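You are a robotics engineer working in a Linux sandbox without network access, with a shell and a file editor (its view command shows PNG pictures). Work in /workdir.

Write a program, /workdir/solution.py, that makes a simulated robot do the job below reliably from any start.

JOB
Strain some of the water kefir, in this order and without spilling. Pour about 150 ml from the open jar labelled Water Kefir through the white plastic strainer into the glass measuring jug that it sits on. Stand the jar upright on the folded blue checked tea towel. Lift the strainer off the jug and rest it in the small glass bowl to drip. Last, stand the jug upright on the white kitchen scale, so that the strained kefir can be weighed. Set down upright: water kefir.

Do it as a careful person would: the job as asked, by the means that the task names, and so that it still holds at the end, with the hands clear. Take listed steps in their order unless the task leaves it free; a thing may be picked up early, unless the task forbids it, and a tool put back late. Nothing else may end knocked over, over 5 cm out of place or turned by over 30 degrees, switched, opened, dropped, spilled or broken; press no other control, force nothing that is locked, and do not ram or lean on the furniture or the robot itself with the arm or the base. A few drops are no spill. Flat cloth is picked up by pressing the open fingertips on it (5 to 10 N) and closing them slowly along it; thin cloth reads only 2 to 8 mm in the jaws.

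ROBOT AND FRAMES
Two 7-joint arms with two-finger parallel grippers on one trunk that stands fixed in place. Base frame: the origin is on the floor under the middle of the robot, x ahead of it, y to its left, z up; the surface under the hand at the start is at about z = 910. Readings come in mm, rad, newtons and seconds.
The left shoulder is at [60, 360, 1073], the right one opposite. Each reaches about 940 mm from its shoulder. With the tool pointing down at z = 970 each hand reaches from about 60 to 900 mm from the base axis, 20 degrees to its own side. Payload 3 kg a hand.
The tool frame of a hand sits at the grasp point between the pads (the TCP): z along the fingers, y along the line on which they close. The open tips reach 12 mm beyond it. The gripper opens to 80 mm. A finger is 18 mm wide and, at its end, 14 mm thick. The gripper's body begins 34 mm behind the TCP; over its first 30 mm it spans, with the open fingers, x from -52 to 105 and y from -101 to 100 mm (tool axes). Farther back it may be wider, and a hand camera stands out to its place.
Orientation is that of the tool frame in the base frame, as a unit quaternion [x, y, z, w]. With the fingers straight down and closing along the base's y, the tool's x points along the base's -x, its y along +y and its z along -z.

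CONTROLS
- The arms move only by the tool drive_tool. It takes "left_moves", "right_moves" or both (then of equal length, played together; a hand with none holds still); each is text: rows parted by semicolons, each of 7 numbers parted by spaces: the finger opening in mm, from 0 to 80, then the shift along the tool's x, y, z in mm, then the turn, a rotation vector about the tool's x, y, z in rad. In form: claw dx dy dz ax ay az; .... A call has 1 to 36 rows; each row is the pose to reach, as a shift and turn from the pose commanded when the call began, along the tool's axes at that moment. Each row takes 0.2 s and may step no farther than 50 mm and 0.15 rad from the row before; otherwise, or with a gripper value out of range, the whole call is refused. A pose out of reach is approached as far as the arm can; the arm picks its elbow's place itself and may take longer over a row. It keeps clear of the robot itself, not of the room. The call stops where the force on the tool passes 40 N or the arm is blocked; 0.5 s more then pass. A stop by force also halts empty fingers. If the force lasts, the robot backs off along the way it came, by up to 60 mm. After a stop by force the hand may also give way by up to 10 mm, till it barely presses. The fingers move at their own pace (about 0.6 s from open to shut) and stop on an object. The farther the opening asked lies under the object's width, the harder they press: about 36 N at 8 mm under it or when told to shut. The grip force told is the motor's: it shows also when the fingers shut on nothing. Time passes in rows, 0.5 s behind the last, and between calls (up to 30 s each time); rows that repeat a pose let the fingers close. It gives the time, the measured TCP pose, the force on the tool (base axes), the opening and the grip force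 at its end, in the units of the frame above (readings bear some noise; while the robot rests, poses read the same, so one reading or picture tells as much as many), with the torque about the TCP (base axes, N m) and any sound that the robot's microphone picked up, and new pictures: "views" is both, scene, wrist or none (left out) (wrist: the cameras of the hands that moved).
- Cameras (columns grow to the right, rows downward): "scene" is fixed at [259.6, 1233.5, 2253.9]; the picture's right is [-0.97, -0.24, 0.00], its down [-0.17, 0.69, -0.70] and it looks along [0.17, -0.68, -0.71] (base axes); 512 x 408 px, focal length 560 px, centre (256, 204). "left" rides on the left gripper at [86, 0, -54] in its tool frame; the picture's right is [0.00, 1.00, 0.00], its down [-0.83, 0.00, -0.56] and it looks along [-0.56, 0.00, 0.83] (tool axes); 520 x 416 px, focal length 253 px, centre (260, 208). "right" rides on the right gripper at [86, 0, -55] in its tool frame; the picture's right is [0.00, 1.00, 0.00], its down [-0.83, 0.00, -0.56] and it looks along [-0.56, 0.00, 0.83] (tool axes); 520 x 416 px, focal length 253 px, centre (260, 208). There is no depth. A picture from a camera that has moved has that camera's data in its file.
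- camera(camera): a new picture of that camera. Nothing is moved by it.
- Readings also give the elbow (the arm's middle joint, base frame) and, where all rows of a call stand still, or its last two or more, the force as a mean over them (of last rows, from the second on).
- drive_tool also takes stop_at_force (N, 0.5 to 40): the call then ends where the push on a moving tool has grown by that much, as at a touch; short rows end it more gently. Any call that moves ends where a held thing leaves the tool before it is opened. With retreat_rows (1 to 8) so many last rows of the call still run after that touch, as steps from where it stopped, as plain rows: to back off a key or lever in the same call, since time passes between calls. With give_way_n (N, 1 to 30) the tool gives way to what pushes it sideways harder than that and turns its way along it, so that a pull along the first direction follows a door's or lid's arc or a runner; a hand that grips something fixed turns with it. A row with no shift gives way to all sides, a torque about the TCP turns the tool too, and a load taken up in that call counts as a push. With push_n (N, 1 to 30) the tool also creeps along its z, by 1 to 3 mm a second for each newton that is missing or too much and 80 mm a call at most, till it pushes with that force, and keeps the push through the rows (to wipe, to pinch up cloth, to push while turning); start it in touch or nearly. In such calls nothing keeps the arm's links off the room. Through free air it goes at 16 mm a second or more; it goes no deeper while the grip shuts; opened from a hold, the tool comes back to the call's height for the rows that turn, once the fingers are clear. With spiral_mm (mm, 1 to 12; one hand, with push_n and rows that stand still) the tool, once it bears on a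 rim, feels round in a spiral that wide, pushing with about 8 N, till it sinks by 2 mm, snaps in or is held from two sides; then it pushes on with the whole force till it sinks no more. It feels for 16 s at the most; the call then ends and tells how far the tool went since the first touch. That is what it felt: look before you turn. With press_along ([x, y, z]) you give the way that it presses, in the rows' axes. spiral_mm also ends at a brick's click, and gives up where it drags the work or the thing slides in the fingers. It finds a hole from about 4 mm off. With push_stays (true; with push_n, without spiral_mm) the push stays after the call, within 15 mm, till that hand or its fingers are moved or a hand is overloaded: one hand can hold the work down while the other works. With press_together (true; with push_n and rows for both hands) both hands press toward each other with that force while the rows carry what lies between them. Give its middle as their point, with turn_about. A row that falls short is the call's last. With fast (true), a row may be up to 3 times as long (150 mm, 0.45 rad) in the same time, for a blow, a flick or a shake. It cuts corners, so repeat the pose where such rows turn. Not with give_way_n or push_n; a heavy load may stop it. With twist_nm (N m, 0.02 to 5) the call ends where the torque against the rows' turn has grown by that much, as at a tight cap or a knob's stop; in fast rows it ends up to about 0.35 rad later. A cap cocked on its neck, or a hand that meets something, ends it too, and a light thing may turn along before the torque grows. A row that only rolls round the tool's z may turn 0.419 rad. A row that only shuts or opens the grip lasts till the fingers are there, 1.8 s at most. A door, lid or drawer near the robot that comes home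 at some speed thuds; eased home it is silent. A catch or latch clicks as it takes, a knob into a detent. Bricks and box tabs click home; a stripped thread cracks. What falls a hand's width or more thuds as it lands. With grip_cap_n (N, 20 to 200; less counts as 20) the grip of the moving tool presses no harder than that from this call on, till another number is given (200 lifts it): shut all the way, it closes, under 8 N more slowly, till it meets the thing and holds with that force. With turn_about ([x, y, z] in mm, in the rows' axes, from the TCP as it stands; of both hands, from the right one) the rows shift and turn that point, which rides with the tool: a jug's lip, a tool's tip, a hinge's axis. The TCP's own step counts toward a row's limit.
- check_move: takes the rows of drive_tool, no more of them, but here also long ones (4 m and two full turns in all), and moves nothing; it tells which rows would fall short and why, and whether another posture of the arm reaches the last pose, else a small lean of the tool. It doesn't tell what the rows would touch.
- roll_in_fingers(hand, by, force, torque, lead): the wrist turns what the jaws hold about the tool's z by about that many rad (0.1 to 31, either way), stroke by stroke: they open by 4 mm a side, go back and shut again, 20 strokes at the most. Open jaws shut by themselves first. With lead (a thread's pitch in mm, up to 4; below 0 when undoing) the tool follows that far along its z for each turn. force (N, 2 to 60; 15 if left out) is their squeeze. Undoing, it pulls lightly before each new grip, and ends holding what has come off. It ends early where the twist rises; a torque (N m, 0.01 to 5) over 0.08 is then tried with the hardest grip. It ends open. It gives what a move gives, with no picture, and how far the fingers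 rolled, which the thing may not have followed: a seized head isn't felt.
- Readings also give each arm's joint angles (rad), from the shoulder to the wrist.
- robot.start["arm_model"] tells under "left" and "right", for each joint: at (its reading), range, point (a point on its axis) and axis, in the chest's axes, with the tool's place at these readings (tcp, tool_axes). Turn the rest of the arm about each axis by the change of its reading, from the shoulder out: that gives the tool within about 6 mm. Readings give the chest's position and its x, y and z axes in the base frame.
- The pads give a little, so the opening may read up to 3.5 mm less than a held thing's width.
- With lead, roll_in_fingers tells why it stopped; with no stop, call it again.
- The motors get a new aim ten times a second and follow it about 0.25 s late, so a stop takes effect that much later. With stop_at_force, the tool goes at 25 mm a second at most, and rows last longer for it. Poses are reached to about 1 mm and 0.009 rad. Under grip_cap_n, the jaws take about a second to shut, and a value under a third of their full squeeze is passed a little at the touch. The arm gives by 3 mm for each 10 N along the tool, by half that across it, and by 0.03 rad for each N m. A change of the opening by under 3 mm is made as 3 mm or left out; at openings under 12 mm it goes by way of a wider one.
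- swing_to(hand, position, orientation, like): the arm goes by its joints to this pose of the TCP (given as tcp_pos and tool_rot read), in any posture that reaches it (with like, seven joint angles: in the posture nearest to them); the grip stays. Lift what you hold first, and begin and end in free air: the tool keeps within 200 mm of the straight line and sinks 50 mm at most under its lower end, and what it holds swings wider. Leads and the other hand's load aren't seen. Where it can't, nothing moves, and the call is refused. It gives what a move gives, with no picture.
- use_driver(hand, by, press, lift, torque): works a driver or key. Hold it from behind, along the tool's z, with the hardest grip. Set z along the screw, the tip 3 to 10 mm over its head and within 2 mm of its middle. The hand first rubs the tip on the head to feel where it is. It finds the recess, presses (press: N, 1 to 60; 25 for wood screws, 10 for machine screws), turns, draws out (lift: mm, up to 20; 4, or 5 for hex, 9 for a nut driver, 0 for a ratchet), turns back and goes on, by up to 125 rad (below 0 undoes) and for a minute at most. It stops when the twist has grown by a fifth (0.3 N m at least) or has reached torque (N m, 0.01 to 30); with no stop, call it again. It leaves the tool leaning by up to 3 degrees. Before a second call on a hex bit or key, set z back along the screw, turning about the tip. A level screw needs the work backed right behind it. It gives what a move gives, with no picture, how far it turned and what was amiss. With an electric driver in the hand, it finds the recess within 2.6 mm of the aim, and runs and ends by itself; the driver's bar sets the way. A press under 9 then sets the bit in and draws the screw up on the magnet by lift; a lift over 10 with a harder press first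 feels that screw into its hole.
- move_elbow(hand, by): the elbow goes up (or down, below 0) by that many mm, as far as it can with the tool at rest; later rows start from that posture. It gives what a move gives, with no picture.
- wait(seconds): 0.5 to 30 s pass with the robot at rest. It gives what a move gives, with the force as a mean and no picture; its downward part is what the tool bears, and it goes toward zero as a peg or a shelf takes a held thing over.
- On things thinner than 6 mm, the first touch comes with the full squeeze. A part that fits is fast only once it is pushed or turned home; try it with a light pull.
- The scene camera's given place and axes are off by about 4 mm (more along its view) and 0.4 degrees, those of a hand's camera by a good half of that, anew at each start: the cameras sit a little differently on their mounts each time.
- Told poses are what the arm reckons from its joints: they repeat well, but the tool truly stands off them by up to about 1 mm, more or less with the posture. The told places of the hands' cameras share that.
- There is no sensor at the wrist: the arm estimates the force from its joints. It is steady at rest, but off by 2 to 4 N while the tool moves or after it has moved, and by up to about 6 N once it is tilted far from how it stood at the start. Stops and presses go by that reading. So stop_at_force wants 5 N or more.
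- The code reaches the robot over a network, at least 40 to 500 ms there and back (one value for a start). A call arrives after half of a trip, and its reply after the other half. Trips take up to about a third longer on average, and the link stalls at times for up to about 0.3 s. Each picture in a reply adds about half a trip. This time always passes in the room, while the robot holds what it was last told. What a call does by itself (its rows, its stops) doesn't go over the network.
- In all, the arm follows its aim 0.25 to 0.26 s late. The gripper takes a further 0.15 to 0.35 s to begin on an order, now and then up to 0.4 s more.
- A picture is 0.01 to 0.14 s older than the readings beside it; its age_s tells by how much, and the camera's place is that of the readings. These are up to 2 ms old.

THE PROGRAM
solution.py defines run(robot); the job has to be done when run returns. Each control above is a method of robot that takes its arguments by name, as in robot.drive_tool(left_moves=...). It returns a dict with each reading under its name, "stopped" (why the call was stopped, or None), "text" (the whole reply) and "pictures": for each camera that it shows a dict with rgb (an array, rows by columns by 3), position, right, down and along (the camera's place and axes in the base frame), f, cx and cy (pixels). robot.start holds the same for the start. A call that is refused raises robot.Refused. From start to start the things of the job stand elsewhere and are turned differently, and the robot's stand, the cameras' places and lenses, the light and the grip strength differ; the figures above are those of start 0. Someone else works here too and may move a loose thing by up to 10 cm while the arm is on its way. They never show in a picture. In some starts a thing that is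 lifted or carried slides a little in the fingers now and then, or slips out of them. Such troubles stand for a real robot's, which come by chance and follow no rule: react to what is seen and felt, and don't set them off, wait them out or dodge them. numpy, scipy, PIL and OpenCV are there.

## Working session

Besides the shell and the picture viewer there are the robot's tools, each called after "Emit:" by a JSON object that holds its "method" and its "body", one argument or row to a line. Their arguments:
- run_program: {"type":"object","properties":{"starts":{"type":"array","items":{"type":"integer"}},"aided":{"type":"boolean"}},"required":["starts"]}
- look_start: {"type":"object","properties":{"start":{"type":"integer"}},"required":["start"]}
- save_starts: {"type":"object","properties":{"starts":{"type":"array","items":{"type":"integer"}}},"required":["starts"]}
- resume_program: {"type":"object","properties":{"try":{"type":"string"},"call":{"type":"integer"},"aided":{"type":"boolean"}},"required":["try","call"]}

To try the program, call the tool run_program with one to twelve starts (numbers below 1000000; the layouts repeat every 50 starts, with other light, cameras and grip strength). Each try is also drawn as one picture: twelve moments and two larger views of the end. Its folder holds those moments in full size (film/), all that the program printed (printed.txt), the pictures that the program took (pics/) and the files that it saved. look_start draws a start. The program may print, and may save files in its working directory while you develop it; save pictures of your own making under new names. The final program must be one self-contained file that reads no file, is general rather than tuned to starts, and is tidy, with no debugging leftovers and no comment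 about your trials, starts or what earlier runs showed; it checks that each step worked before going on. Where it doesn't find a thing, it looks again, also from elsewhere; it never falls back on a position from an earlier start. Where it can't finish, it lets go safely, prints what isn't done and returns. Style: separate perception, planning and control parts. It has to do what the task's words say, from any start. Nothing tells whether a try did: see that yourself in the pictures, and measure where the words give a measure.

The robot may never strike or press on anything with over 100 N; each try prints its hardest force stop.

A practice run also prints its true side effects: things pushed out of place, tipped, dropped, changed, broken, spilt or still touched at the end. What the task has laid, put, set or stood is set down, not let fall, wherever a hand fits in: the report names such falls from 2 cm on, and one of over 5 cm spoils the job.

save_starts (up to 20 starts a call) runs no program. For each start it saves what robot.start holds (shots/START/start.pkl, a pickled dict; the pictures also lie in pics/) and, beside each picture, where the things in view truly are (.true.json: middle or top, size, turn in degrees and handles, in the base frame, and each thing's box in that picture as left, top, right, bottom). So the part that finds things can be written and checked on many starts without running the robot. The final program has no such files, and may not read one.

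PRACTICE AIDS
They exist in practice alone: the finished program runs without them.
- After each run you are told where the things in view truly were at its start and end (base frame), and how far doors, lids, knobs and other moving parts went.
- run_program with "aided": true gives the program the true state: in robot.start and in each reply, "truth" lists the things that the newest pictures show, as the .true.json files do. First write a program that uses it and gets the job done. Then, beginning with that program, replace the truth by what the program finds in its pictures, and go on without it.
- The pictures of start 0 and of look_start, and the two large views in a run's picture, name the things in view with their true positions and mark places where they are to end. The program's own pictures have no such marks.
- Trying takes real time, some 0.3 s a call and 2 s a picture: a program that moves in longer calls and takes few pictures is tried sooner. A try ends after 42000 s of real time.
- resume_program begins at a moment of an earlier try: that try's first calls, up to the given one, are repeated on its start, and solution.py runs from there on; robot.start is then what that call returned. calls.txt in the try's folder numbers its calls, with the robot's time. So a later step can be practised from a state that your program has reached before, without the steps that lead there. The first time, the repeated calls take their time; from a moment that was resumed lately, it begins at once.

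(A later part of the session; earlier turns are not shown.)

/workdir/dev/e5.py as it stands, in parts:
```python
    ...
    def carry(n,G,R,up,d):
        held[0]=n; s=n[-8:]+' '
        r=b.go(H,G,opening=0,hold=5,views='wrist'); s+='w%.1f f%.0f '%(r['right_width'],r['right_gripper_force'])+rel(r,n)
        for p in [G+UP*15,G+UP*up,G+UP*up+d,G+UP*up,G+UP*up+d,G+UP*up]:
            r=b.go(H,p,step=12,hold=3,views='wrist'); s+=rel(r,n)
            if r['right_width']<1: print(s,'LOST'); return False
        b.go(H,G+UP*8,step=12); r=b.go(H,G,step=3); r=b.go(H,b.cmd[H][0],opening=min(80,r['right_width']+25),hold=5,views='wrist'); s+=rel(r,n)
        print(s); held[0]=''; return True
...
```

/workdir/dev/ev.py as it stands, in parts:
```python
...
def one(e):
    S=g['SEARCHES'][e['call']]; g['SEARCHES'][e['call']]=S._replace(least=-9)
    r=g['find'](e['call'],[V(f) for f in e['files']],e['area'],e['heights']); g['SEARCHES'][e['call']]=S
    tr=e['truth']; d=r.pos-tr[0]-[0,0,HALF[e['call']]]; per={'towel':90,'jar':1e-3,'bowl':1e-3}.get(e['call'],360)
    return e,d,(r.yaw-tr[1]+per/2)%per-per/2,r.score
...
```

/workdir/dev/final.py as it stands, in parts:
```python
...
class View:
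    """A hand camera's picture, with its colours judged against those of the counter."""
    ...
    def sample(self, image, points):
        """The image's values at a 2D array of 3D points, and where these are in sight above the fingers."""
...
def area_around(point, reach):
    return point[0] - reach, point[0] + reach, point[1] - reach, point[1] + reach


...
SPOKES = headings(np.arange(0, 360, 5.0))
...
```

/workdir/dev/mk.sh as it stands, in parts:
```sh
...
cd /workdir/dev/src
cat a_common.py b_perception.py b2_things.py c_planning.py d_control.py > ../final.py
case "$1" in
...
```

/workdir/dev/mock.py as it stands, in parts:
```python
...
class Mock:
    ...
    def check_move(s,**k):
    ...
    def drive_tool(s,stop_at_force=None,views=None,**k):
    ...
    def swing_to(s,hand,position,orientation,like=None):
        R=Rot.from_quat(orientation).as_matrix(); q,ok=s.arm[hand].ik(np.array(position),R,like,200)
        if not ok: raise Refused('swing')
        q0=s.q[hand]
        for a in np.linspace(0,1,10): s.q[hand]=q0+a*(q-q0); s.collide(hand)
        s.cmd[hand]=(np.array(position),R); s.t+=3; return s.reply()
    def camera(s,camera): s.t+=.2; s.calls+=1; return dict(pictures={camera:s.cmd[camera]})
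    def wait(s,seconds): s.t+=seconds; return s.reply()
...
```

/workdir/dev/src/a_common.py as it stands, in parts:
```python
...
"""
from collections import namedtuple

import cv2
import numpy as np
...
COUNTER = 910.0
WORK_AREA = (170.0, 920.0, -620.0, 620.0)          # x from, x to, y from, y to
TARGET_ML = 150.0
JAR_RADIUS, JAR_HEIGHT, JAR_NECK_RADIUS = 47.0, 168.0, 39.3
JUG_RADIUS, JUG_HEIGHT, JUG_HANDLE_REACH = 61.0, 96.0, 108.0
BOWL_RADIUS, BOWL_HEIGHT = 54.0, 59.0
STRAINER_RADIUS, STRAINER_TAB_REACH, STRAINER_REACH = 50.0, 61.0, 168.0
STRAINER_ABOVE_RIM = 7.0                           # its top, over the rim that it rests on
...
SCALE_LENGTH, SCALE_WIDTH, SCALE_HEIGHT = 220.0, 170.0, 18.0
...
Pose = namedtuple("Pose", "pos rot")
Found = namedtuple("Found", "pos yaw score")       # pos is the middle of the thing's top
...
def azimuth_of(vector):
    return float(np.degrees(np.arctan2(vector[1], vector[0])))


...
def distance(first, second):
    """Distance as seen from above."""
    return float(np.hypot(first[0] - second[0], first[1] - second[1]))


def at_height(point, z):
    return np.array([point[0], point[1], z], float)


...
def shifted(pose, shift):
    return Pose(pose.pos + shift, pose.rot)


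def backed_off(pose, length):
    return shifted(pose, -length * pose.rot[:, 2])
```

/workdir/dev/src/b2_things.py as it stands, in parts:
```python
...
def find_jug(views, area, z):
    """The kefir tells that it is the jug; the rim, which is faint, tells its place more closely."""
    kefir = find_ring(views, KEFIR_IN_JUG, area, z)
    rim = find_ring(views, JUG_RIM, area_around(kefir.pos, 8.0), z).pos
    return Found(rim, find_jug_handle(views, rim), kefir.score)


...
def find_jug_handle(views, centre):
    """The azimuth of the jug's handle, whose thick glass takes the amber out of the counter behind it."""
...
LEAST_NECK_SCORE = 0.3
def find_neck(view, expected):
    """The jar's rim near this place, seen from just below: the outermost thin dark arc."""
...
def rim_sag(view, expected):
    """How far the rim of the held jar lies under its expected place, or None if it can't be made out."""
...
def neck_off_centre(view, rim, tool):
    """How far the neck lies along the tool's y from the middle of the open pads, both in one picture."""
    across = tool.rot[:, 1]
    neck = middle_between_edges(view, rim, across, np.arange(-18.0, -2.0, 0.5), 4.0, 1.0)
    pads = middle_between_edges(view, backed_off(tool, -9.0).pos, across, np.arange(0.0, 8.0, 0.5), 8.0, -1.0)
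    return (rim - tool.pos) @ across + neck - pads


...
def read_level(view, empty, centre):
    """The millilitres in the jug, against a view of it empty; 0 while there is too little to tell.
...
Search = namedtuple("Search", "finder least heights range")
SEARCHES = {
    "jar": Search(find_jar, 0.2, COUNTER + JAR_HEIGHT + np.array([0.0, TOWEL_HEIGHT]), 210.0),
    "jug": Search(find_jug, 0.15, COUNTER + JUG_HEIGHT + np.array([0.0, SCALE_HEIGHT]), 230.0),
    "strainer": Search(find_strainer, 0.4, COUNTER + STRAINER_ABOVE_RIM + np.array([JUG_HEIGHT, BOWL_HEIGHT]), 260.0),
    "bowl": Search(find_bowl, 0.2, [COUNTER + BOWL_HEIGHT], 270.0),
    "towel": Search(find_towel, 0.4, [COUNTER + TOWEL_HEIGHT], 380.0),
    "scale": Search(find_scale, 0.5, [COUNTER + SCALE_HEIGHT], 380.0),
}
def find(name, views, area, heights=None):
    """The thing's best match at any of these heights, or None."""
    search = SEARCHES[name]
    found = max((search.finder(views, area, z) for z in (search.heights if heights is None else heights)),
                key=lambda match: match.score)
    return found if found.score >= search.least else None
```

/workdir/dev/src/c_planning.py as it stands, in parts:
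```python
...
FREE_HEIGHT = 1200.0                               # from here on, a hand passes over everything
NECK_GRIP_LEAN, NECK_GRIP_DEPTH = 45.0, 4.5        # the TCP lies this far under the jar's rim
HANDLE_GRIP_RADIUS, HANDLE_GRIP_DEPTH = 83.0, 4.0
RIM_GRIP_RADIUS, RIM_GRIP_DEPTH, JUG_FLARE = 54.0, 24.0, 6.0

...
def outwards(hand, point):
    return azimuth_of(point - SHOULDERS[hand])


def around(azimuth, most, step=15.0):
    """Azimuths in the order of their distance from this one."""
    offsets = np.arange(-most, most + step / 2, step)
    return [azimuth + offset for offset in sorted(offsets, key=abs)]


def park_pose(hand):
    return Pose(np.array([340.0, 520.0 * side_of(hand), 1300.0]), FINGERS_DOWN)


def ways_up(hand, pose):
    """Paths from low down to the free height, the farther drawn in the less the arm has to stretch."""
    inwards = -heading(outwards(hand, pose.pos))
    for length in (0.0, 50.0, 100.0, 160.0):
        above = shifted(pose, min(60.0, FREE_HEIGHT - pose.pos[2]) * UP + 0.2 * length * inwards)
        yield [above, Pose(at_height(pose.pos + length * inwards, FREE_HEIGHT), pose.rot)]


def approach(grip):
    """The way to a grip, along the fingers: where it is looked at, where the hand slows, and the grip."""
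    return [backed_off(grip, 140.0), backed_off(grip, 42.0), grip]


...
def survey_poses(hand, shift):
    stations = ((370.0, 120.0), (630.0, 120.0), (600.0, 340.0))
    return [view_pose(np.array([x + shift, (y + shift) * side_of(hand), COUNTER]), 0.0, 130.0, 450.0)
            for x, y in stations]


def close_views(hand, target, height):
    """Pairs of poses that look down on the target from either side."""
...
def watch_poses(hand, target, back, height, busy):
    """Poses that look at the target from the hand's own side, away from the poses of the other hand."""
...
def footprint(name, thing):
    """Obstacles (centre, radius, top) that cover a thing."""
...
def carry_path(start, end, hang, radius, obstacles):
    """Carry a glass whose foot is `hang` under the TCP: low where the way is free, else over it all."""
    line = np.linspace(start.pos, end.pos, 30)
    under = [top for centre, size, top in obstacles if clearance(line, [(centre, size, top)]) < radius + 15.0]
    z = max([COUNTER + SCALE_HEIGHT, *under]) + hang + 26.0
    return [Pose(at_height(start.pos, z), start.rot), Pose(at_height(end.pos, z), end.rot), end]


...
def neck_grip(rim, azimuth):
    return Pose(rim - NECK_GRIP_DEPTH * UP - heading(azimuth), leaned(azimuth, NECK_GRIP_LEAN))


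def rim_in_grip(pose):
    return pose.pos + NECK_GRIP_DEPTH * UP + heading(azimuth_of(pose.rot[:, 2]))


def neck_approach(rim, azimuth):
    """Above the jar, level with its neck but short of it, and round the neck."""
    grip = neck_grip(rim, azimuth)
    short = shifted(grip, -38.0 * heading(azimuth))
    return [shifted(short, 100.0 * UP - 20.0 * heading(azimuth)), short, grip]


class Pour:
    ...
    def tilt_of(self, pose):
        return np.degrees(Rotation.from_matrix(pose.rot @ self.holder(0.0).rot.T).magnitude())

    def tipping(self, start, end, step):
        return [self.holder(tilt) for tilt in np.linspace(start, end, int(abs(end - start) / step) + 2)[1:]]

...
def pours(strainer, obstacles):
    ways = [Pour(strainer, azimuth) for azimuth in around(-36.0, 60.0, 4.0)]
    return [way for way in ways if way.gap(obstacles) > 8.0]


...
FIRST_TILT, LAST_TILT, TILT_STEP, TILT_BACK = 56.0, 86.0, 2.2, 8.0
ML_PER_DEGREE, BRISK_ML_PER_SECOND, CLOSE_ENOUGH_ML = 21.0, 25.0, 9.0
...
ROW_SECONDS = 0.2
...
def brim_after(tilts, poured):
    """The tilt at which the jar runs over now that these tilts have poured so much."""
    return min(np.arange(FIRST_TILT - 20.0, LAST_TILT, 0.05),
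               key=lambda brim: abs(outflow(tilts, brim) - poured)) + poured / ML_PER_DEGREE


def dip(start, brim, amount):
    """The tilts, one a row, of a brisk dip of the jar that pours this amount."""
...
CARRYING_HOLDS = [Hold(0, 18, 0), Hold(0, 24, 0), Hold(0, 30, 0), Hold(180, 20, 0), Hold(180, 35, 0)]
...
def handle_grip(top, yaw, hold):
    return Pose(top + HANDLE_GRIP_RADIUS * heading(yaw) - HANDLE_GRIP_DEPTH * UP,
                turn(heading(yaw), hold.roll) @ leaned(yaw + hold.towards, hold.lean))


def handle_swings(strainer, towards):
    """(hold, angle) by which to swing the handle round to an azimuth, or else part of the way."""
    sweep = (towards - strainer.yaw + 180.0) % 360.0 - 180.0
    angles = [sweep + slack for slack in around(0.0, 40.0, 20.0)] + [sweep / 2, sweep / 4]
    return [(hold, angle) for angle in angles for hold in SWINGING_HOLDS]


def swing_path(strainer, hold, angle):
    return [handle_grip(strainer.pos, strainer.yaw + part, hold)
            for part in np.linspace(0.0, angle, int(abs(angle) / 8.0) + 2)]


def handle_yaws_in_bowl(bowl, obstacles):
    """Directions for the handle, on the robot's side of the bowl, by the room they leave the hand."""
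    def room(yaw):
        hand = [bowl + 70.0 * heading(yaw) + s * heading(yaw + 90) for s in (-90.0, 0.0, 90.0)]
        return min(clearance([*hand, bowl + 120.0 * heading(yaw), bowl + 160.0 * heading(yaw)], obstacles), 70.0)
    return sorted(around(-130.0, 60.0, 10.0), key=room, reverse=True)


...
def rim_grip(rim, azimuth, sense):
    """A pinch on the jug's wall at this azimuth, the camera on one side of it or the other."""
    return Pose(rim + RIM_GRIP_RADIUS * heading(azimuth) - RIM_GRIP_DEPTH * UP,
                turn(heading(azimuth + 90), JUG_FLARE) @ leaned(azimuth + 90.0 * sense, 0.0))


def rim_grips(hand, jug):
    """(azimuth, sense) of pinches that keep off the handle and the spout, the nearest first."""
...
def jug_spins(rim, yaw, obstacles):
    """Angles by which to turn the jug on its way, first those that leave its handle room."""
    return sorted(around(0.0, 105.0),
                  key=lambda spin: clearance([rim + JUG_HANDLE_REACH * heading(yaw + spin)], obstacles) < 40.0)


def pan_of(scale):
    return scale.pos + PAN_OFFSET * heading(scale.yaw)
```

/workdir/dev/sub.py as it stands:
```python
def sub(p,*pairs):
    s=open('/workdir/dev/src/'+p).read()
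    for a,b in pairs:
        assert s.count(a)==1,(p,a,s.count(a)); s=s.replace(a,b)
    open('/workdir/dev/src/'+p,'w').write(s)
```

```bash
cd /workdir/dev; export OMP_NUM_THREADS=1; cat > src/d_control.py <<'E'

# ======================================================================================
# Control
# ======================================================================================

class Setback(Exception):
    """A step didn't work out; it may be tried again."""


# The opening with which a thing is approached, and the widths between which it reads in the jaws.
Jaws = namedtuple("Jaws", "opening least most")
JAWS = {"jar": Jaws(80.0, 72.0, 79.6), "strainer": Jaws(48.0, 14.0, 28.0), "jug": Jaws(40.0, 2.0, 10.0)}
END_PLACES = {"jar": ("towel", 40.0), "strainer": ("bowl", 16.0), "jug": ("scale", 45.0)}   # and how near
MOVED = 16.0                                       # a thing seen this far off its place has been moved


class Hand:
    """One arm with its gripper and camera. It notes in `things` where it leaves what it held."""

    def __init__(self, robot, side, things):
        self.robot, self.side, self.things = robot, side, things
        self.natural_posture = [float(angle) for angle in robot.start[side + "_joint angles"]]
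        self.opening = 80.0
        self.engaged = False                       # the fingers may be round something
        self.load = None                           # the name of the thing in the jaws
        self.grip = self.grip_width = None         # the pose and the opening with which it was taken
        self.haven = None                          # a pose at which it can be set down safely
        self._read(robot.start)
        self.pose = self.measured

    def _read(self, reply):
        self.time = reply["t"]
        self.width = reply[self.side + "_width"]
        self.measured = Pose(np.array(reply[self.side + "_tcp_pos"], float),
                             Rotation.from_quat(reply[self.side + "_tool_rot"]).as_matrix())

    def _rows(self, poses):
        rows = [[self.opening, *(self.pose.rot.T @ (pose.pos - self.pose.pos)),
                 *Rotation.from_matrix(self.pose.rot.T @ pose.rot).as_rotvec()] for pose in poses]
        return {self.side + "_moves": "; ".join(" ".join(f"{v:.4f}" for v in row) for row in rows)}

    def _part_with_load(self):
        name, self.load = self.load, None
        self.opening = JAWS[name].opening
        thing, spin = self.things[name], self.pose.rot @ self.grip.rot.T
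        self.things[name] = Found(self.pose.pos + spin @ (thing.pos - self.grip.pos),
                                  thing.yaw + azimuth_of(spin[:, 0]), thing.score)
        return name

    def can_reach(self, poses):
        return "fall short" not in self.robot.check_move(**self._rows(poses))["text"]

    def first_reachable(self, ways, purpose, poses):
        for way in ways:
            if self.can_reach(poses(way)):
                return way
        raise Setback(f"the {self.side} hand finds no way to {purpose}")

    def follow(self, poses, **options):
        """Go through these poses, one a row. True if stop_at_force ended the move."""
        for first in range(0, len(poses), 36):
            part = poses[first:first + 36]
            reply = self.robot.drive_tool(**self._rows(part), **options)
            self._read(reply)
            stopped = reply["stopped"]
            short = np.linalg.norm(self.measured.pos - part[-1].pos) > 12.0
            self.pose = self.measured if stopped or short else part[-1]
            if self.load and ("left the tool" in (stopped or "") or self.width < JAWS[self.load].least):
                raise Setback(f"the {self._part_with_load()} slipped out of the fingers")
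            if stopped and "stop_at_force" in options:
                return True
            if stopped or short:
                raise Setback(f"the {self.side} hand was held up: {stopped or 'out of reach'}")
        return False

    def move(self, *goals, speed=220.0, rest=0):
        """Go through the goals in straight lines, easing in and out; speed is the top one in mm/s."""
        poses, start = [], self.pose
        for goal in goals:
            spin = Rotation.from_matrix(start.rot.T @ goal.rot).magnitude()
            length = max(np.linalg.norm(goal.pos - start.pos), 320.0 * spin)
            count = max(1, int(np.ceil(length * np.pi / 2 / (ROW_SECONDS * speed))))
            poses += [between(start, goal, (1 - np.cos(np.pi * (row + 1) / count)) / 2) for row in range(count)]
            start = goal
        self.follow(poses + [start] * rest)

    def feel_towards(self, goal, step, force):
        """Go straight to the goal in rows of `step` mm; True if a touch ended that."""
        count = max(1, int(np.ceil(np.linalg.norm(goal.pos - self.pose.pos) / step)))
        return self.follow([between(self.pose, goal, (row + 1) / count) for row in range(count)], stop_at_force=force)

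    def reach_in(self, goal):
        self.engaged = True
        if self.feel_towards(goal, 5.0, 12.0):
            raise Setback(f"the {self.side} hand met something on its way")

    def grasp(self, name):
        self.opening = 0.0
        self.follow([self.pose] * 5)
        if not JAWS[name].least <= self.width <= JAWS[name].most:
            self.opening = JAWS[name].opening
            raise Setback(f"the jaws read {self.width:.0f} mm, which isn't the {name}")
        self.load, self.grip, self.grip_width, self.haven = name, self.pose, self.width, self.pose

    def is_forced_open(self):
        return self.width > self.grip_width + 0.7

    def set_down(self, place):
        """Lower the load until it stands, which is at about this pose, and let go of it."""
        light = self.load == "strainer"            # too light to be felt as it comes to rest
        if not self.feel_towards(shifted(place, (0.0 if light else -10.0) * UP), 1.5, 6.0) and not light:
            raise Setback(f"nothing bears the {self.load} where it should stand")
        self._part_with_load()
        self.follow([self.pose] * 5)

    def put_back(self):
        if self.load:
            above = shifted(self.haven, 28.0 * UP)
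            if distance(self.pose.pos, above.pos) > 10.0:
                z = max(self.pose.pos[2], above.pos[2]) + 10.0
                self.move(Pose(at_height(self.pose.pos, z), self.pose.rot), Pose(at_height(above.pos, z), above.rot),
                          speed=120.0)
            self.set_down(self.haven)

    def let_down(self):
        """Set the load down right where it is."""
        if self.load:
            over_counter = self.things[self.load].pos[2] - COUNTER - HEIGHTS[self.load]
            self.set_down(Pose(at_height(self.pose.pos, self.grip.pos[2] - over_counter), self.pose.rot))

    def withdraw(self):
        """Open, slide the fingers off whatever is between them and rise into free air."""
        if self.engaged:
            self.engaged = False
            self.follow([self.pose] * 4)
            self.move(backed_off(self.pose, 45.0), speed=50.0)
        if self.pose.pos[2] < FREE_HEIGHT - 10.0:
            ways = list(ways_up(self.side, self.pose))
            self.move(*next((way for way in ways if self.can_reach(way)), ways[-1]))

    def park(self):
        """Go aside, if possible in the arm's natural posture."""
        if self.load:
            raise Setback(f"the {self.side} hand still holds the {self.load}")
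        self.withdraw()
        goal = park_pose(self.side)
        if np.linalg.norm(goal.pos - self.pose.pos) > 5.0:
            try:
                self._read(self.robot.swing_to(hand=self.side, position=goal.pos.tolist(), like=self.natural_posture,
                                               orientation=Rotation.from_matrix(goal.rot).as_quat().tolist()))
                self.pose = self.measured
            except self.robot.Refused:
                self.move(goal)

    def look(self):
        return View(self.robot.camera(camera=self.side)["pictures"][self.side])

    def look_from(self, poses):
        views = []
        for pose in poses:
            self.move(pose, rest=1)
            views.append(self.look())
        return views


class Job:
    """The steps. Each looks for its things anew, so that it can be begun again after a setback."""

    def __init__(self, robot):
        self.robot = robot
        self.things = {}
        self.left, self.right = Hand(robot, "left", self.things), Hand(robot, "right", self.things)
        self.first_sag = None                      # of the jar's rim, when the fingers had just shut
        self.empty_jug = None                      # a side view from before the pour
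        self.poured = 0.0
        self.brim = None                           # the tilt at which the jar runs over

    def other(self, hand):
        return self.left if hand is self.right else self.right

    def obstacles(self, *names):
        return [circle for name in names for circle in footprint(name, self.things[name])]

    # ---- Looking ------------------------------------------------------------------------

    def survey(self, names=("jar", "strainer", "bowl", "towel", "scale")):
        """Look over the whole counter, and from other places too while something is missing."""
        views = []
        for shift in (0.0, 70.0, -60.0):
            for hand in (self.left, self.right):
                self.other(hand).park()
                hand.withdraw()
                views += hand.look_from(pose for pose in survey_poses(hand.side, shift) if hand.can_reach([pose]))
            found = {name: find(name, views, WORK_AREA) for name in names}
            self.things.update({name: thing for name, thing in found.items() if thing})
            names = [name for name in names if not found[name]]
            if not names:
                return
        raise Setback("can't find the " + ", the ".join(names))

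    def close_look(self, name, hand):
        """Two views down on where a thing was last seen, by this hand or else by the other."""
        for looker in (hand, self.other(hand)):
            self.other(looker).park()
            looker.withdraw()
            for poses in close_views(looker.side, self.things[name].pos, SEARCHES[name].range):
                if looker.can_reach(poses):
                    views = looker.look_from(poses)
                    self.other(hand).park()
                    return views
        raise Setback(f"neither hand can get a close look at the {name}")

    def locate(self, name, hand):
        """Find a thing from close by, wherever it is by now, and return it with those views."""
        for _ in range(4):
            expected = self.things[name].pos
            views = self.close_look(name, hand)
            found = find(name, views, area_around(expected, 120.0))
            if not found:
                self.survey([name])
                continue
            self.things[name] = found
            if distance(found.pos, expected) < 25.0:
                return found, views
        raise Setback(f"can't make out the {name}")

    def confirm(self, name, hand):
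        """The thing as the hand sees it now, if it is still about where it was."""
        known = self.things[name]
        found = find(name, [hand.look()], area_around(known.pos, 30.0), [known.pos[2]])
        if not found or distance(found.pos, known.pos) > MOVED:
            raise Setback(f"the {name} isn't where it was")
        return found

    def has_moved(self, name, carrier, back, height):
        """Let the free hand see whether the place for a carried thing has been moved, and where to."""
        watcher, known = self.other(carrier), self.things[name]
        ways = watch_poses(watcher.side, known.pos, back, height, [carrier.pose, backed_off(carrier.pose, 80.0)])
        for poses in islice(filter(watcher.can_reach, ways), 3):
            found = find(name, watcher.look_from(poses), area_around(known.pos, 120.0))
            if found:
                moved = distance(found.pos, known.pos) > MOVED
                self.things[name] = found if moved else known
                return moved
        return False

    # ---- Bringing a thing to its end place ------------------------------------------------

    def hover_over(self, name, carrier, fly, back, height):
        """Let fly(place) bring the load over the place, again if that has been moved. Returns its result."""
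        for _ in range(3):
            pose = fly(self.things[name])
            if not self.has_moved(name, carrier, back, height):
                return pose
        raise Setback(f"the {name} keeps moving")

    def is_placed(self, name):
        thing, (place, near) = self.things.get(name), END_PLACES[name]
        return (thing is not None and distance(thing.pos, self.things[place].pos) < near
                and abs(thing.pos[2] - SEARCHES[name].heights[-1]) < 12.0)

    def bring(self, name, hand, carry):
        """Carry a thing to its end place, unless it is there already, and see that it is there."""
        if hand.load or not self.is_placed(name):
            carry(hand)
        self.locate(name, hand)
        if not self.is_placed(name):
            raise Setback(f"the {name} doesn't sit well on the {END_PLACES[name][0]}")

    # ---- The jar ------------------------------------------------------------------------

    def pick_jar(self, azimuth, onward=()):
        hand = self.right
        rim = self.locate("jar", hand)[0].pos
        azimuth = hand.first_reachable(around(azimuth, 120.0), "take the jar",
                                       lambda way: [*neck_approach(rim, way), *onward])
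        hover, short, grip = neck_approach(rim, azimuth)
        hand.opening = JAWS["jar"].opening
        hand.move(hover, rest=1)
        self.confirm("jar", hand)
        hand.reach_in(short)
        view = hand.look()
        neck = find_neck(view, rim)
        if neck.score < LEAST_NECK_SCORE or distance(neck.pos, rim) > 10.0:
            raise Setback("the jar's neck isn't before the fingers")
        lag = hand.pose.pos - hand.measured.pos
        across = short.rot[:, 1]
        correction = lag + (neck_off_centre(view, neck.pos, hand.measured) - lag @ across) * across
        short, grip = shifted(short, correction), shifted(grip, correction)
        hand.move(short, grip, speed=30.0)
        hand.grasp("jar")
        self.first_sag = rim_sag(hand.look(), rim_in_grip(hand.measured))
        hand.move(shifted(grip, 28.0 * UP), speed=35.0)
        self.check_jar_grip()

    def check_jar_grip(self):
        """The neck is short, so a jar that has slid is to be set down and taken anew."""
        sag = rim_sag(self.right.look(), rim_in_grip(self.right.measured))
        if sag is not None and sag - (self.first_sag or 0.0) > 4.5:
            raise Setback("the jar has slid in the fingers")

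    def jar_path(self, goal):
        return carry_path(self.right.pose, goal, JAR_HEIGHT - NECK_GRIP_DEPTH, JAR_RADIUS,
                          self.obstacles("jug", "strainer", "bowl"))

    def plan_pour(self):
        strainer, views = self.locate("strainer", self.right)
        rim = strainer.pos - STRAINER_ABOVE_RIM * UP
        self.things["jug"] = Found(rim, find_jug_handle(views, rim), strainer.score)
        for plan in pours(strainer.pos, self.obstacles("jug", "strainer", "bowl", "scale", "towel")):
            if self.right.can_reach(plan.tipping(0.0, LAST_TILT, 20.0)) and self.left.can_reach(plan.prop_approach):
                return plan
        raise Setback("there is no way to pour that both hands reach")

    def level(self, plan):
        return read_level(self.left.look(), self.empty_jug, plan.strainer)

    def calm_level(self, plan):
        readings = []
        for seconds in (1.5, 0.5, 0.5):
            self.robot.wait(seconds=seconds)
            readings.append(self.level(plan))
        return float(np.median(readings))

    def has_enough(self):
        return self.poured > TARGET_ML - CLOSE_ENOUGH_ML

    def tip_until_seen(self, plan, tilt):
        """Tip the jar on from this tilt until kefir shows in the jug, then back. Returns the tilts, one a row."""
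        holder = self.right
        times, tilts = [holder.time], [tilt]
        while True:
            enough = self.level(plan) > 1.2 * self.poured or tilts[-1] >= LAST_TILT
            goal = tilts[-1] - TILT_BACK if enough else min(tilts[-1] + TILT_STEP, LAST_TILT)
            holder.follow([plan.holder((tilts[-1] + goal) / 2), plan.holder(goal)])
            times += [holder.time - 2 * ROW_SECONDS, holder.time]
            tilts += [tilts[-1], goal]
            if enough:
                return list(np.interp(np.arange(times[0], times[-1] + ROW_SECONDS, ROW_SECONDS), times, tilts))

    def dose(self, plan):
        """Pour a first part, learn from it at which tilt the jar runs over, and dip it for the rest."""
        holder, tilts = self.right, [FIRST_TILT]
        try:
            holder.follow(plan.tipping(0.0, FIRST_TILT, 3.0))
            for _ in range(6):
                if self.has_enough() or max(tilts) >= LAST_TILT:
                    break
                if self.brim is None:
                    tilts += self.tip_until_seen(plan, tilts[-1])
                else:
                    tilts = dip(tilts[-1], self.brim, TARGET_ML - self.poured)
                    holder.follow([plan.holder(tilt) for tilt in tilts])
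                gained = max(self.calm_level(plan) - self.poured, 0.0)
                self.poured += gained
                if self.poured > 0.0:
                    self.brim = brim_after(tilts, max(gained, 2.0))
        finally:
            holder.follow(plan.tipping(plan.tilt_of(holder.pose), 0.0, 3.0))

    def pour(self):
        if self.has_enough():
            return
        holder, prop = self.right, self.left
        plan = self.plan_pour()
        self.pick_jar(plan.grip_azimuth, plan.tipping(0.0, LAST_TILT, 20.0))
        holder.move(*self.jar_path(plan.holder(0.0)), speed=140.0)
        self.confirm("strainer", holder)
        holder.haven = neck_grip(at_height(plan.rim, COUNTER + JAR_HEIGHT), plan.grip_azimuth)
        prop.opening = 0.0
        prop.move(*plan.prop_approach[:2])
        self.check_jar_grip()
        prop.engaged = True
        prop.move(plan.prop_approach[2], speed=30.0, rest=1)
        if self.empty_jug:
            self.poured = self.calm_level(plan)
        else:
            self.empty_jug = prop.look()
        self.dose(plan)
        prop.withdraw()

    def carry_jar(self, hand):
        def fly(towel):
            rim = towel.pos + JAR_HEIGHT * UP
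            azimuth = hand.first_reachable(
                around(azimuth_of(hand.pose.rot[:, 2]), 165.0), "stand the jar on the towel",
                lambda way: self.jar_path(neck_grip(rim - 10.0 * UP, way)) + [backed_off(neck_grip(rim, way), 130.0)])
            place = neck_grip(rim, azimuth)
            hand.move(*self.jar_path(place)[:2], shifted(place, 26.0 * UP), speed=140.0)
            return place

        if hand.load:
            self.check_jar_grip()
        else:
            self.locate("towel", hand)
            self.pick_jar(0.0)
        hand.set_down(self.hover_over("towel", hand, fly, 600.0, 450.0))

    # ---- The strainer -------------------------------------------------------------------

    def pick_strainer(self, hand, hold):
        strainer = self.things["strainer"]
        look, near, grip = approach(handle_grip(strainer.pos, strainer.yaw, hold))
        hand.opening = JAWS["strainer"].opening
        hand.move(look, rest=1)
        self.confirm("strainer", hand)
        hand.move(near, speed=120.0)
        hand.reach_in(grip)
        hand.grasp("strainer")

    def strainer_hold(self, hand):
        """The first way in which this hand reaches the strainer's handle, or None."""
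        strainer, _ = self.locate("strainer", hand)
        for hold in CARRYING_HOLDS:
            grip = handle_grip(strainer.pos, strainer.yaw, hold)
            if hand.can_reach([*approach(grip), shifted(grip, 42.0 * UP)]):
                return hold
        return None

    def swing_handle(self, hand, towards):
        """Turn the strainer in the jug, so that the other hand reaches its handle."""
        strainer, _ = self.locate("strainer", hand)
        hold, angle = hand.first_reachable(
            handle_swings(strainer, towards), "turn the strainer",
            lambda way: approach(swing_path(strainer, *way)[0]) + swing_path(strainer, *way)
            + approach(swing_path(strainer, *way)[-1])[::-1])
        self.pick_strainer(hand, hold)
        path = swing_path(strainer, hold, angle)
        hand.move(shifted(path[0], 5.0 * UP), speed=30.0)
        hand.follow([shifted(pose, 5.0 * UP) for pose in path])
        hand.haven = path[-1]
        hand.set_down(path[-1])

    def carry_strainer(self, hand):
        def fly(bowl):
            top = bowl.pos + STRAINER_ABOVE_RIM * UP
            yaw = hand.first_reachable(
                handle_yaws_in_bowl(bowl.pos, self.obstacles("jug", "scale", "jar")), "rest the strainer in the bowl",
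                lambda way: [handle_grip(top + 125.0 * UP, way, hold), *approach(handle_grip(top, way, hold))[::-1]])
            hand.move(handle_grip(top + 125.0 * UP, yaw, hold), speed=180.0)
            return handle_grip(top, yaw, hold)

        if distance(self.things["strainer"].pos, self.things["bowl"].pos) > BOWL_RADIUS + STRAINER_RADIUS:
            self.locate("bowl", hand)
        for _ in range(4):
            hold = self.strainer_hold(hand)
            if hold:
                break
            self.swing_handle(self.other(hand), outwards(hand.side, self.things["strainer"].pos) + 180.0)
        else:
            raise Setback("the strainer's handle is out of reach")
        self.pick_strainer(hand, hold)
        hand.move(shifted(hand.pose, 42.0 * UP), speed=40.0)
        hand.move(backed_off(hand.pose, 25.0), speed=80.0)
        place = self.hover_over("bowl", hand, fly, 290.0, 280.0)
        hand.move(shifted(place, 25.0 * UP), speed=80.0)
        hand.set_down(place)

    # ---- The jug ------------------------------------------------------------------------

    def pick_jug(self, hand):
        """Pinch the jug's wall and lift it. Returns the azimuth and the sense of the pinch."""
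        jug, _ = self.locate("jug", hand)
        pinch = hand.first_reachable(rim_grips(hand.side, jug), "take the jug",
                                     lambda way: approach(rim_grip(jug.pos, *way)))
        look, near, grip = approach(rim_grip(jug.pos, *pinch))
        hand.opening = JAWS["jug"].opening
        hand.move(look, rest=1)
        self.confirm("jug", hand)
        hand.move(near, speed=120.0)
        hand.reach_in(grip)
        hand.grasp("jug")
        hand.move(shifted(grip, 28.0 * UP), speed=35.0)
        if hand.is_forced_open():
            raise Setback("the jug has slid in the fingers")
        return pinch

    def carry_jug(self, hand):
        """A jug that slides is caught by its thick rim and hangs lower. That is felt for at the scale's edge."""
        obstacles = self.obstacles("strainer", "jar")

        def sag():
            return SLID_JUG_SAG if hand.is_forced_open() else 0.0

        def path(place):
            return carry_path(hand.pose, place, JUG_HEIGHT - RIM_GRIP_DEPTH + sag(), JUG_HANDLE_REACH, obstacles)

        def fly(scale):
            rim = pan_of(scale) + JUG_HEIGHT * UP
            place = hand.first_reachable(
                [rim_grip(rim, azimuth + spin, sense) for spin in jug_spins(rim, self.things["jug"].yaw, obstacles)],
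                "stand the jug on the scale", lambda way: path(way) + [backed_off(way, 140.0)])
            for short in (200.0, 165.0, 130.0, 0.0):
                start, end, _ = path(place)
                if distance(start.pos, end.pos) > short:
                    hand.move(start, between(start, end, 1.0 - short / distance(start.pos, end.pos)), speed=140.0)
            hand.move(shifted(place, (26.0 + sag()) * UP), speed=100.0)
            return place

        self.locate("scale", self.other(hand))
        azimuth, sense = self.pick_jug(hand)
        hand.set_down(self.hover_over("scale", hand, fly, 330.0, 400.0))

    # ---- Setbacks -----------------------------------------------------------------------

    def try_to(self, action):
        try:
            action()
            return True
        except (Setback, self.robot.Refused) as why:
            print("Setback:", why)
            return False

    def clear_hands(self):
        """Set down whatever is held, if possible at the last place known to be safe, and park both hands."""
        done = []
        for hand in sorted((self.left, self.right), key=lambda hand: hand.load is not None):
            if not self.try_to(hand.put_back):
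                self.try_to(hand.let_down)
            done.append(self.try_to(hand.park) or self.try_to(hand.park))
        return all(done)

    def attempt(self, step):
        for _ in range(6):
            if self.try_to(step):
                return True
            if not self.clear_hands():
                break
        return False


def run(robot):
    job = Job(robot)
    steps = [("find the things", job.survey),
             ("pour the kefir through the strainer", job.pour),
             ("stand the jar on the towel", lambda: job.bring("jar", job.right, job.carry_jar)),
             ("rest the strainer in the bowl", lambda: job.bring("strainer", job.left, job.carry_strainer)),
             ("stand the jug on the scale", lambda: job.bring("jug", job.right, job.carry_jug))]
    not_done = [name for name, _ in dropwhile(lambda step: job.attempt(step[1]), steps)]
    if not job.clear_hands():
        not_done.append("take the hands clear")
    if abs(job.poured - TARGET_ML) > 0.2 * TARGET_ML:
        not_done.append(f"get about {TARGET_ML:.0f} ml into the jug")
    print(f"The jug holds about {job.poured:.0f} ml.", "Not done: " + "; ".join(not_done) if not_done else "Done.")
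E
python3 - <<'E'
from sub import sub
sub('a_common.py',('from collections import namedtuple\n','from collections import namedtuple\nfrom itertools import dropwhile, islice\n'),
('''def backed_off(pose, length):
    return shifted(pose, -length * pose.rot[:, 2])
''','''def backed_off(pose, length):
    return shifted(pose, -length * pose.rot[:, 2])


def between(start, end, part):
    spin = Rotation.from_matrix(start.rot.T @ end.rot).as_rotvec()
    return Pose(start.pos + part * (end.pos - start.pos), start.rot @ Rotation.from_rotvec(part * spin).as_matrix())
'''),
('''
UP = np''','''HEIGHTS = {"jar": JAR_HEIGHT, "jug": JUG_HEIGHT, "strainer": 36.0}

UP = np'''))
sub('c_planning.py',('RIM_GRIP_RADIUS, RIM_GRIP_DEPTH, JUG_FLARE = 54.0, 24.0, 6.0','RIM_GRIP_RADIUS, RIM_GRIP_DEPTH, JUG_FLARE = 53.6, 28.0, 6.0\nSLID_JUG_SAG = 32.0                                # how much lower the jug hangs by its rim'))
sub('b2_things.py',('''    return Found(rim, find_jug_handle(views, rim), kefir.score)''','''    about_foot = rim - JUG_HEIGHT * UP + np.array([60.0, 68.0, 76.0])[:, None, None] * SPOKES
    on_white = np.mean([view.sample(view.white, about_foot)[0] for view in views]) > 0.35
    right_height = on_white == (z > COUNTER + JUG_HEIGHT + SCALE_HEIGHT / 2)
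    return Found(rim, find_jug_handle(views, rim), kefir.score * right_height)'''),
('''"""The kefir tells that it is the jug; the rim, which is faint, tells its place more closely."""''','''"""The kefir tells the jug, the faint rim its exact place, and the white around it that it is on the scale."""'''),
('Search(find_jar, 0.2,','Search(find_jar, 0.2,'),('Search(find_jug, 0.15,','Search(find_jug, 0.4,'),('Search(find_strainer, 0.4,','Search(find_strainer, 0.33,'),('Search(find_towel, 0.4,','Search(find_towel, 0.3,'),('Search(find_scale, 0.5,','Search(find_scale, 0.45,'))
E
./mk.sh truth; sed -i "s/tr=e\['truth'\]; d=r.pos-tr\[0\]/tr=e['truth']; tr=(tr[0]-3.5*hz(tr[1]),tr[1]) if e['call']=='strainer' and e['run'][14:17]<'019' else tr; d=r.pos-tr[0]/" ev.py; python3 ev.py jug,strainer '01[56]*'; cat mock.py | head -150
```

```text
jug confirm 11 bias [2.4 1.6] err 3.9/5.6 yaw 0..2 score 0.67/0.72 badz 0 []
jug locate 22 bias [ 0.6 -0.1] err 2.8/5.6 yaw -2..135 score 0.59/0.72 badz 0 []
strainer confirm 15 bias [-0.4  0.5] err 2.5/5.9 yaw -1..1 score 0.48/0.66 badz 0 []
strainer locate 43 bias [-0.   1.1] err 2.7/4.8 yaw -1..1 score 0.77/0.86 badz 0 []
strainer survey 11 bias [-0.4  0.9] err 2.6/6.3 yaw -2..-0 score 0.38/0.69 badz 0 []
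import sys,pickle,traceback,numpy as np
from lib import truth_shot,shot,hz
from scipy.spatial.transform import Rotation as Rot
def rodr(a,t):
    K=np.array([[0,-a[2],a[1]],[a[2],0,-a[0]],[-a[1],a[0],0]]); return np.eye(3)+np.sin(t)*K+(1-np.cos(t))*K@K
def logR(R):
    v=np.array([R[2,1]-R[1,2],R[0,2]-R[2,0],R[1,0]-R[0,1]])/2; s=np.linalg.norm(v); c=(np.trace(R)-1)/2
    if s<1e-6: return v if c>0 else Rot.from_matrix(R).as_rotvec()
    return v/s*np.arctan2(s,c)
class Arm:
    def __init__(s,start,hand):
        m=start['arm_model'][hand]; s.at=np.array(m['at']); s.rng=np.array(m['range']); s.pt=np.array(m['point']); s.ax=np.array([np.array(a)/np.linalg.norm(a) for a in m['axis']])
        s.tcp=np.array(m['tcp']); s.R0=Rot.from_matrix(np.array(m['tool_axes']).T).as_matrix()
        s.cp=np.array(start['chest position']); s.cR=Rot.from_matrix(np.array(start['chest axes']).T).as_matrix()
    def fk(s,q):
        R=s.cR.copy(); t=s.cp.copy(); P=[];A=[]
        for i in range(7):
            P.append(R@s.pt[i]+t);A.append(R@s.ax[i]); Ri=rodr(s.ax[i],q[i]-s.at[i])
            t=t+R@(s.pt[i]-Ri@s.pt[i]); R=R@Ri
        return R@s.tcp+t,R@s.R0,np.array(P),np.array(A)
    def ik(s,p,R,q0,n=40,null=.05):
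        q=np.array(q0,float); lo,hi=s.rng[:,0]+.04,s.rng[:,1]-.04; lo[3]=.42; mid=(lo+hi)/2
        for it in range(n):
            p1,R1,P,A=s.fk(q); e=np.r_[(p-p1)/300,logR(R@R1.T)]
            if np.linalg.norm(e)<2e-3 and it: return q,True
            J=np.vstack([np.cross(A,p1-P).T/300,A.T]); free=np.ones(7)
            for _ in range(3):
                Jf=J*free; Ji=Jf.T@np.linalg.inv(Jf@Jf.T+3e-4*np.eye(6)); dq=Ji@e
                if it<2:
                    x=(q-mid)/((hi-lo)/2); dq+=(np.eye(7)-Ji@Jf)@(free*(-null*3*x**7-null*np.array([0,0,.3*q[2],0,0,0,0])))
                bad=((q>=hi-1e-6)&(dq>0))|((q<=lo+1e-6)&(dq<0))
                if not bad.any(): break
                free=free*~bad
            q=np.clip(q+dq*min(1,0.25/max(1e-9,np.abs(dq).max())),lo,hi)
        return q,False
def spheres(arm,q,w):
    p,R,P,A=arm.fk(q); S=[]
    def cap(a,b,r,n,tag):
        for x in np.linspace(a,b,n): S.append((*x,r,tag))
    j7=p-R[:,2]*210
    cap(P[1]-[0,0,200],P[1],80,3,0);cap(P[1],P[3],70,5,0);cap(P[3],P[5],62,7,1);cap(P[5],j7,58,2,2);cap(j7-R[:,2]*40,p-R[:,2]*130,50,3,2)
    for z in(-56,-85):
        cap(p+R@[0,-80,z],p+R@[0,80,z],23,7,3)
    S.append((*(p+R@[86,0,-54]),20,4));S.append((*(p+R@[-38,0,-52]),18,3))
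    for sg in(-1,1): cap(p+R@[0,sg*(w/2+7),4],p+R@[0,sg*(w/2+14),-30],9,3,5)
    return np.array(S)
TAGS=['upper','fore','wrist','body','cam','finger']
class Refused(Exception): pass
class Mock:
    Refused=Refused
    def __init__(s,n,jit=None):
        s.start=shot(n); th=truth_shot(n); s.arm={h:Arm(s.start,h) for h in('left','right')}
        s.q={h:np.array(s.start[h+'_joint angles']) for h in s.arm}; s.cmd={h:s.arm[h].fk(s.q[h])[:2] for h in s.arm}; s.w={h:80. for h in s.arm}
        j=np.array(th['glass measuring jug']['centre'])*[1,1,0]; c=lambda n,z:np.r_[th[n]['centre'][:2],z]
        S=j-17*hz(60)+[2.3,-2.2,0]
        s.T={'jar':[c('water kefir jar',1078),0],'jug':[j-17*hz(60)+[0,0,1006],60],'strainer':[S+[0,0,1013],-40],'bowl':[c('small glass bowl',969),0],'towel':[c('folded tea towel',927),0],'scale':[j+[-338,246,928],90]}
        s.fixed={'sugarjar':(j+[182,346,1082],47),'sugarbowl':(j+[192,476,1004],40),'kettle':(j+[62,675,1135],85),'kettlehandle':(j+[62,590,1110],40),'timer':(j+[-148,626,945],31),'bottles':(j+[190,-500,1170],60),'funnel':(j+[40,-560,1010],55)}
        s.wall=j[0]+235; s.held={}; s.t=0; s.worst={}; s.calls=0; s.ml=0; s.minq={}
        if jit is not None:
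            for k in jit: 
                s.T[k][0]=s.T[k][0]+jit[k]
    def reply(s,**k):
        r=dict(t=s.t,stopped=None,text='',pictures={'left':None,'right':None}); s.calls+=1
        for h in s.arm:
            p,R=s.arm[h].fk(s.q[h])[:2]; r[h+'_tcp_pos']=p; r[h+'_tool_rot']=Rot.from_matrix(R).as_quat(); r[h+'_width']=s.w[h]; r[h+'_joint angles']=s.q[h]; r[h+'_force']=[0,0,0]
        r.update(k); return r
    def parse(s,k):
        h='left' if 'left_moves' in k else 'right'; rows=[[float(v) for v in r.split()] for r in k[h+'_moves'].split(';')]; p0,R0=s.cmd[h]
        if len(rows)>36: raise Refused('rows')
        return h,[(r[0],p0+R0@r[1:4],R0@Rot.from_rotvec(r[4:]).as_matrix()) for r in rows]
    def check_move(s,**k):
        h,rows=s.parse(k); q=s.q[h]; p0,R0=s.cmd[h]
        for w,p,R in rows:
            rv=logR(R0.T@R); n=int(max(np.linalg.norm(p-p0)/50,np.linalg.norm(rv)/.15))+1
            for i in range(1,n+1):
                q,ok=s.arm[h].ik(p0+(p-p0)*i/n,R0@Rot.from_rotvec(rv*i/n).as_matrix(),q)
                if not ok: return dict(text='would fall short',stopped=None)
            p0,R0=p,R
        return dict(text='every row is in reach',stopped=None)
    def note(s,key,d):
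        if d<s.worst.get(key,(1e9,))[0]:
            fr=[f.name for f in traceback.extract_stack() if 'final' in f.filename and f.name not in('follow','move','run','attempt','<lambda>')]
            s.worst[key]=(d,'>'.join(fr))
    def collide(s,h):
        A=spheres(s.arm[h],s.q[h],s.w[h]); o='left' if h=='right' else 'right'; B=spheres(s.arm[o],s.q[o],s.w[o])
        D=np.linalg.norm(A[:,None,:3]-B[None,:,:3],axis=2)-A[:,None,3]-B[None,:,3]; s.note('arm-arm',D.min()-25)
        A=A[3:]; T=s.T; cyl={k:(v[0],v[1],910) for k,v in s.fixed.items()}
        for n,r,ht in(('jar',47,168),('jug',61,96),('bowl',55,59),('towel',100,17),('scale',105,18)): cyl[n]=(T[n][0],r,T[n][0][2]-ht)
        cyl['jughandle']=(T['jug'][0]+88*hz(T['jug'][1]),22,T['jug'][0][2]-80)
        for r in(0,): cyl['strainer']=(T['strainer'][0],52,T['strainer'][0][2]-35)
        for r in(80,110,150): cyl['strainerh%d'%r]=(T['strainer'][0]+r*hz(T['strainer'][1]),17,T['strainer'][0][2]-8)
        cyl['counter']=(np.array([1200,0,910]),1000,0)
        held=s.held.get(h)
        for n,(c,r,b) in cyl.items():
            dh=np.hypot(A[:,0]-c[0],A[:,1]-c[1])-r; dz=np.maximum(A[:,2]-c[2],b-A[:,2]); d=np.where((dh>0)&(dz>0),np.hypot(dh,dz),np.maximum(dh,dz))-A[:,3]
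            if n=='jar' and any(v[0]=='jar' for v in s.held.values()): continue
            if n.startswith(('jar','jug','strainer')): d=np.where(A[:,4]==5,99,d)
            i=d.argmin(); s.note(h[0]+TAGS[int(A[i,4])]+'-'+n.rstrip('0123456789'),d[i])
            if held:
                hn=held[0]
                for m,(c2,r2,b2) in cyl.items():
                    if m.startswith(hn) and not n.startswith((hn,'counter')) and (hn,n) not in(('jar','towel'),('jug','scale'),('strainer','bowl'),('strainer','jug'),('strainer','jughandle')) and not(hn=='jar' and abs(s.tilt)>3):
                        dh=np.hypot(*(c-c2)[:2])-r-r2; dz=max(b2-c[2],b-c2[2]); s.note('held '+hn+'-'+n.rstrip('0123456789'),np.hypot(dh,dz) if dh>0 and dz>0 else max(dh,dz))
        s.note(h[0]+'-wall',(s.wall-A[:,0]-A[:,3]).min())
        if held:
            c=T[held[0]][0]; s.note('held-otherarm',(np.linalg.norm(B[:,:3]-c,axis=1)-B[:,3]).min()-70+(99 if held[0]=='jar' and s.w[o]<1 else 0))
    tilt=0
    def drive_tool(s,stop_at_force=None,views=None,**k):
        h,rows=s.parse(k); p0,R0=s.cmd[h]; stopped=None
        for w,p,R in rows:
            if np.linalg.norm(p-p0)>50.01 or np.linalg.norm(logR(R0.T@R))>.1501: raise Refused('step')
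            p0,R0=p,R
        for i,(w,p,R) in enumerate(rows):
            s.q[h],ok=s.arm[h].ik(p,R,s.q[h]); s.cmd[h]=(p,R); s.t+=.2
            if not ok: s.note('REACH',-np.linalg.norm(s.arm[h].fk(s.q[h])[0]-p))
            if w<1 and h not in s.held:
                s.w[h]=0
                for n,wd,c,tol in(('jar',78,s.T['jar'][0],9),('strainer',20,s.T['strainer'][0]+80*hz(s.T['strainer'][1]),15),('jug',5.5,s.T['jug'][0],66)):
                    if np.linalg.norm(c-p)<tol and not any(v[0]==n for v in s.held.values()): s.held[h]=(n,R.T@(s.T[n][0]-p),R.T@hz(s.T[n][1]),R.T@[0,0,1]); s.w[h]=wd; break
            elif w>=1: s.held.pop(h,None); s.w[h]=w
            if h in s.held:
                n,a,b,up=s.held[h]; v=R@b; s.T[n]=[p+R@a,np.degrees(np.arctan2(v[1],v[0]))]; s.tilt=np.degrees(np.arccos(min(1,(R@up)[2])))
                if n=='jar': s.ml=max(s.ml,(s.tilt-69)*16)
                base=s.T[n][0][2]-{'jar':168,'jug':96,'strainer':35}[n]; sup=max([910]+[s.T[m][0][2] for m in('towel','scale') if np.linalg.norm((s.T[m][0]-s.T[n][0])[:2])<90])
                if stop_at_force and base<sup-1: stopped='touch'; break
            if i%2==0 or i==len(rows)-1: s.collide(h)
        s.t+=.7; return s.reply(stopped=stopped)
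    def swing_to(s,hand,position,orientation,like=None):
        R=Rot.from_quat(orientation).as_matrix(); q,ok=s.arm[hand].ik(np.array(position),R,like,200)
        if not ok: raise Refused('swing')
        q0=s.q[hand]
        for a in np.linspace(0,1,10): s.q[hand]=q0+a*(q-q0); s.collide(hand)
        s.cmd[hand]=(np.array(position),R); s.t+=3; return s.reply()
    def camera(s,camera): s.t+=.2; s.calls+=1; return dict(pictures={camera:s.cmd[camera]})
    def wait(s,seconds): s.t+=seconds; return s.reply()
def play(n,jit=None,verbose=False):
    G={}; exec(compile(open('/workdir/dev/final.py').read(),'final.py','exec'),G); m=Mock(n,jit); out=[]
    G['print']=lambda *a:out.append(' '.join(str(np.round(x,1)) if isinstance(x,float) else str(x) for x in a))
    exec(open('/workdir/dev/mock_stubs.py').read(),{'G':G,'m':m,'np':np})
    try: G['run'](m)
    except Exception as e: out.append('EXC %r %s'%(e,[(f.name,f.lineno) for f in traceback.extract_tb(e.__traceback__)][2:]))
    bad={k:(int(v[0]),v[1]) for k,v in m.worst.items() if v[0]<(LIM if not k.endswith(('-jar','-jug','-strainer','-strainerh')) or 'held' in k else 0)}
    bad={k:v for k,v in bad.items() if not(k=='arm-arm' and v[0]>-4) and not (k.endswith(('cam-strainer','cam-bowl')) and 'strainer' in v[1])}
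    T=m.T; ok=[np.linalg.norm((T['jar'][0]-T['towel'][0])[:2])<20,np.linalg.norm((T['strainer'][0]-T['bowl'][0])[:2])<8,np.linalg.norm((T['jug'][0]-T['scale'][0])[:2])<30]
    return '%d %ds %dc ml%d %s %s %s'%(n,m.t,m.calls,m.ml,''.join('YN'[not o] for o in ok),[o for o in out if verbose or not o.startswith(('touch','poured','Done'))],bad)
LIM=12
if __name__=='__main__':
    from multiprocessing import Pool
    ns=[int(a) for a in sys.argv[1:]] or range(30)
    with Pool(2) as P:
```

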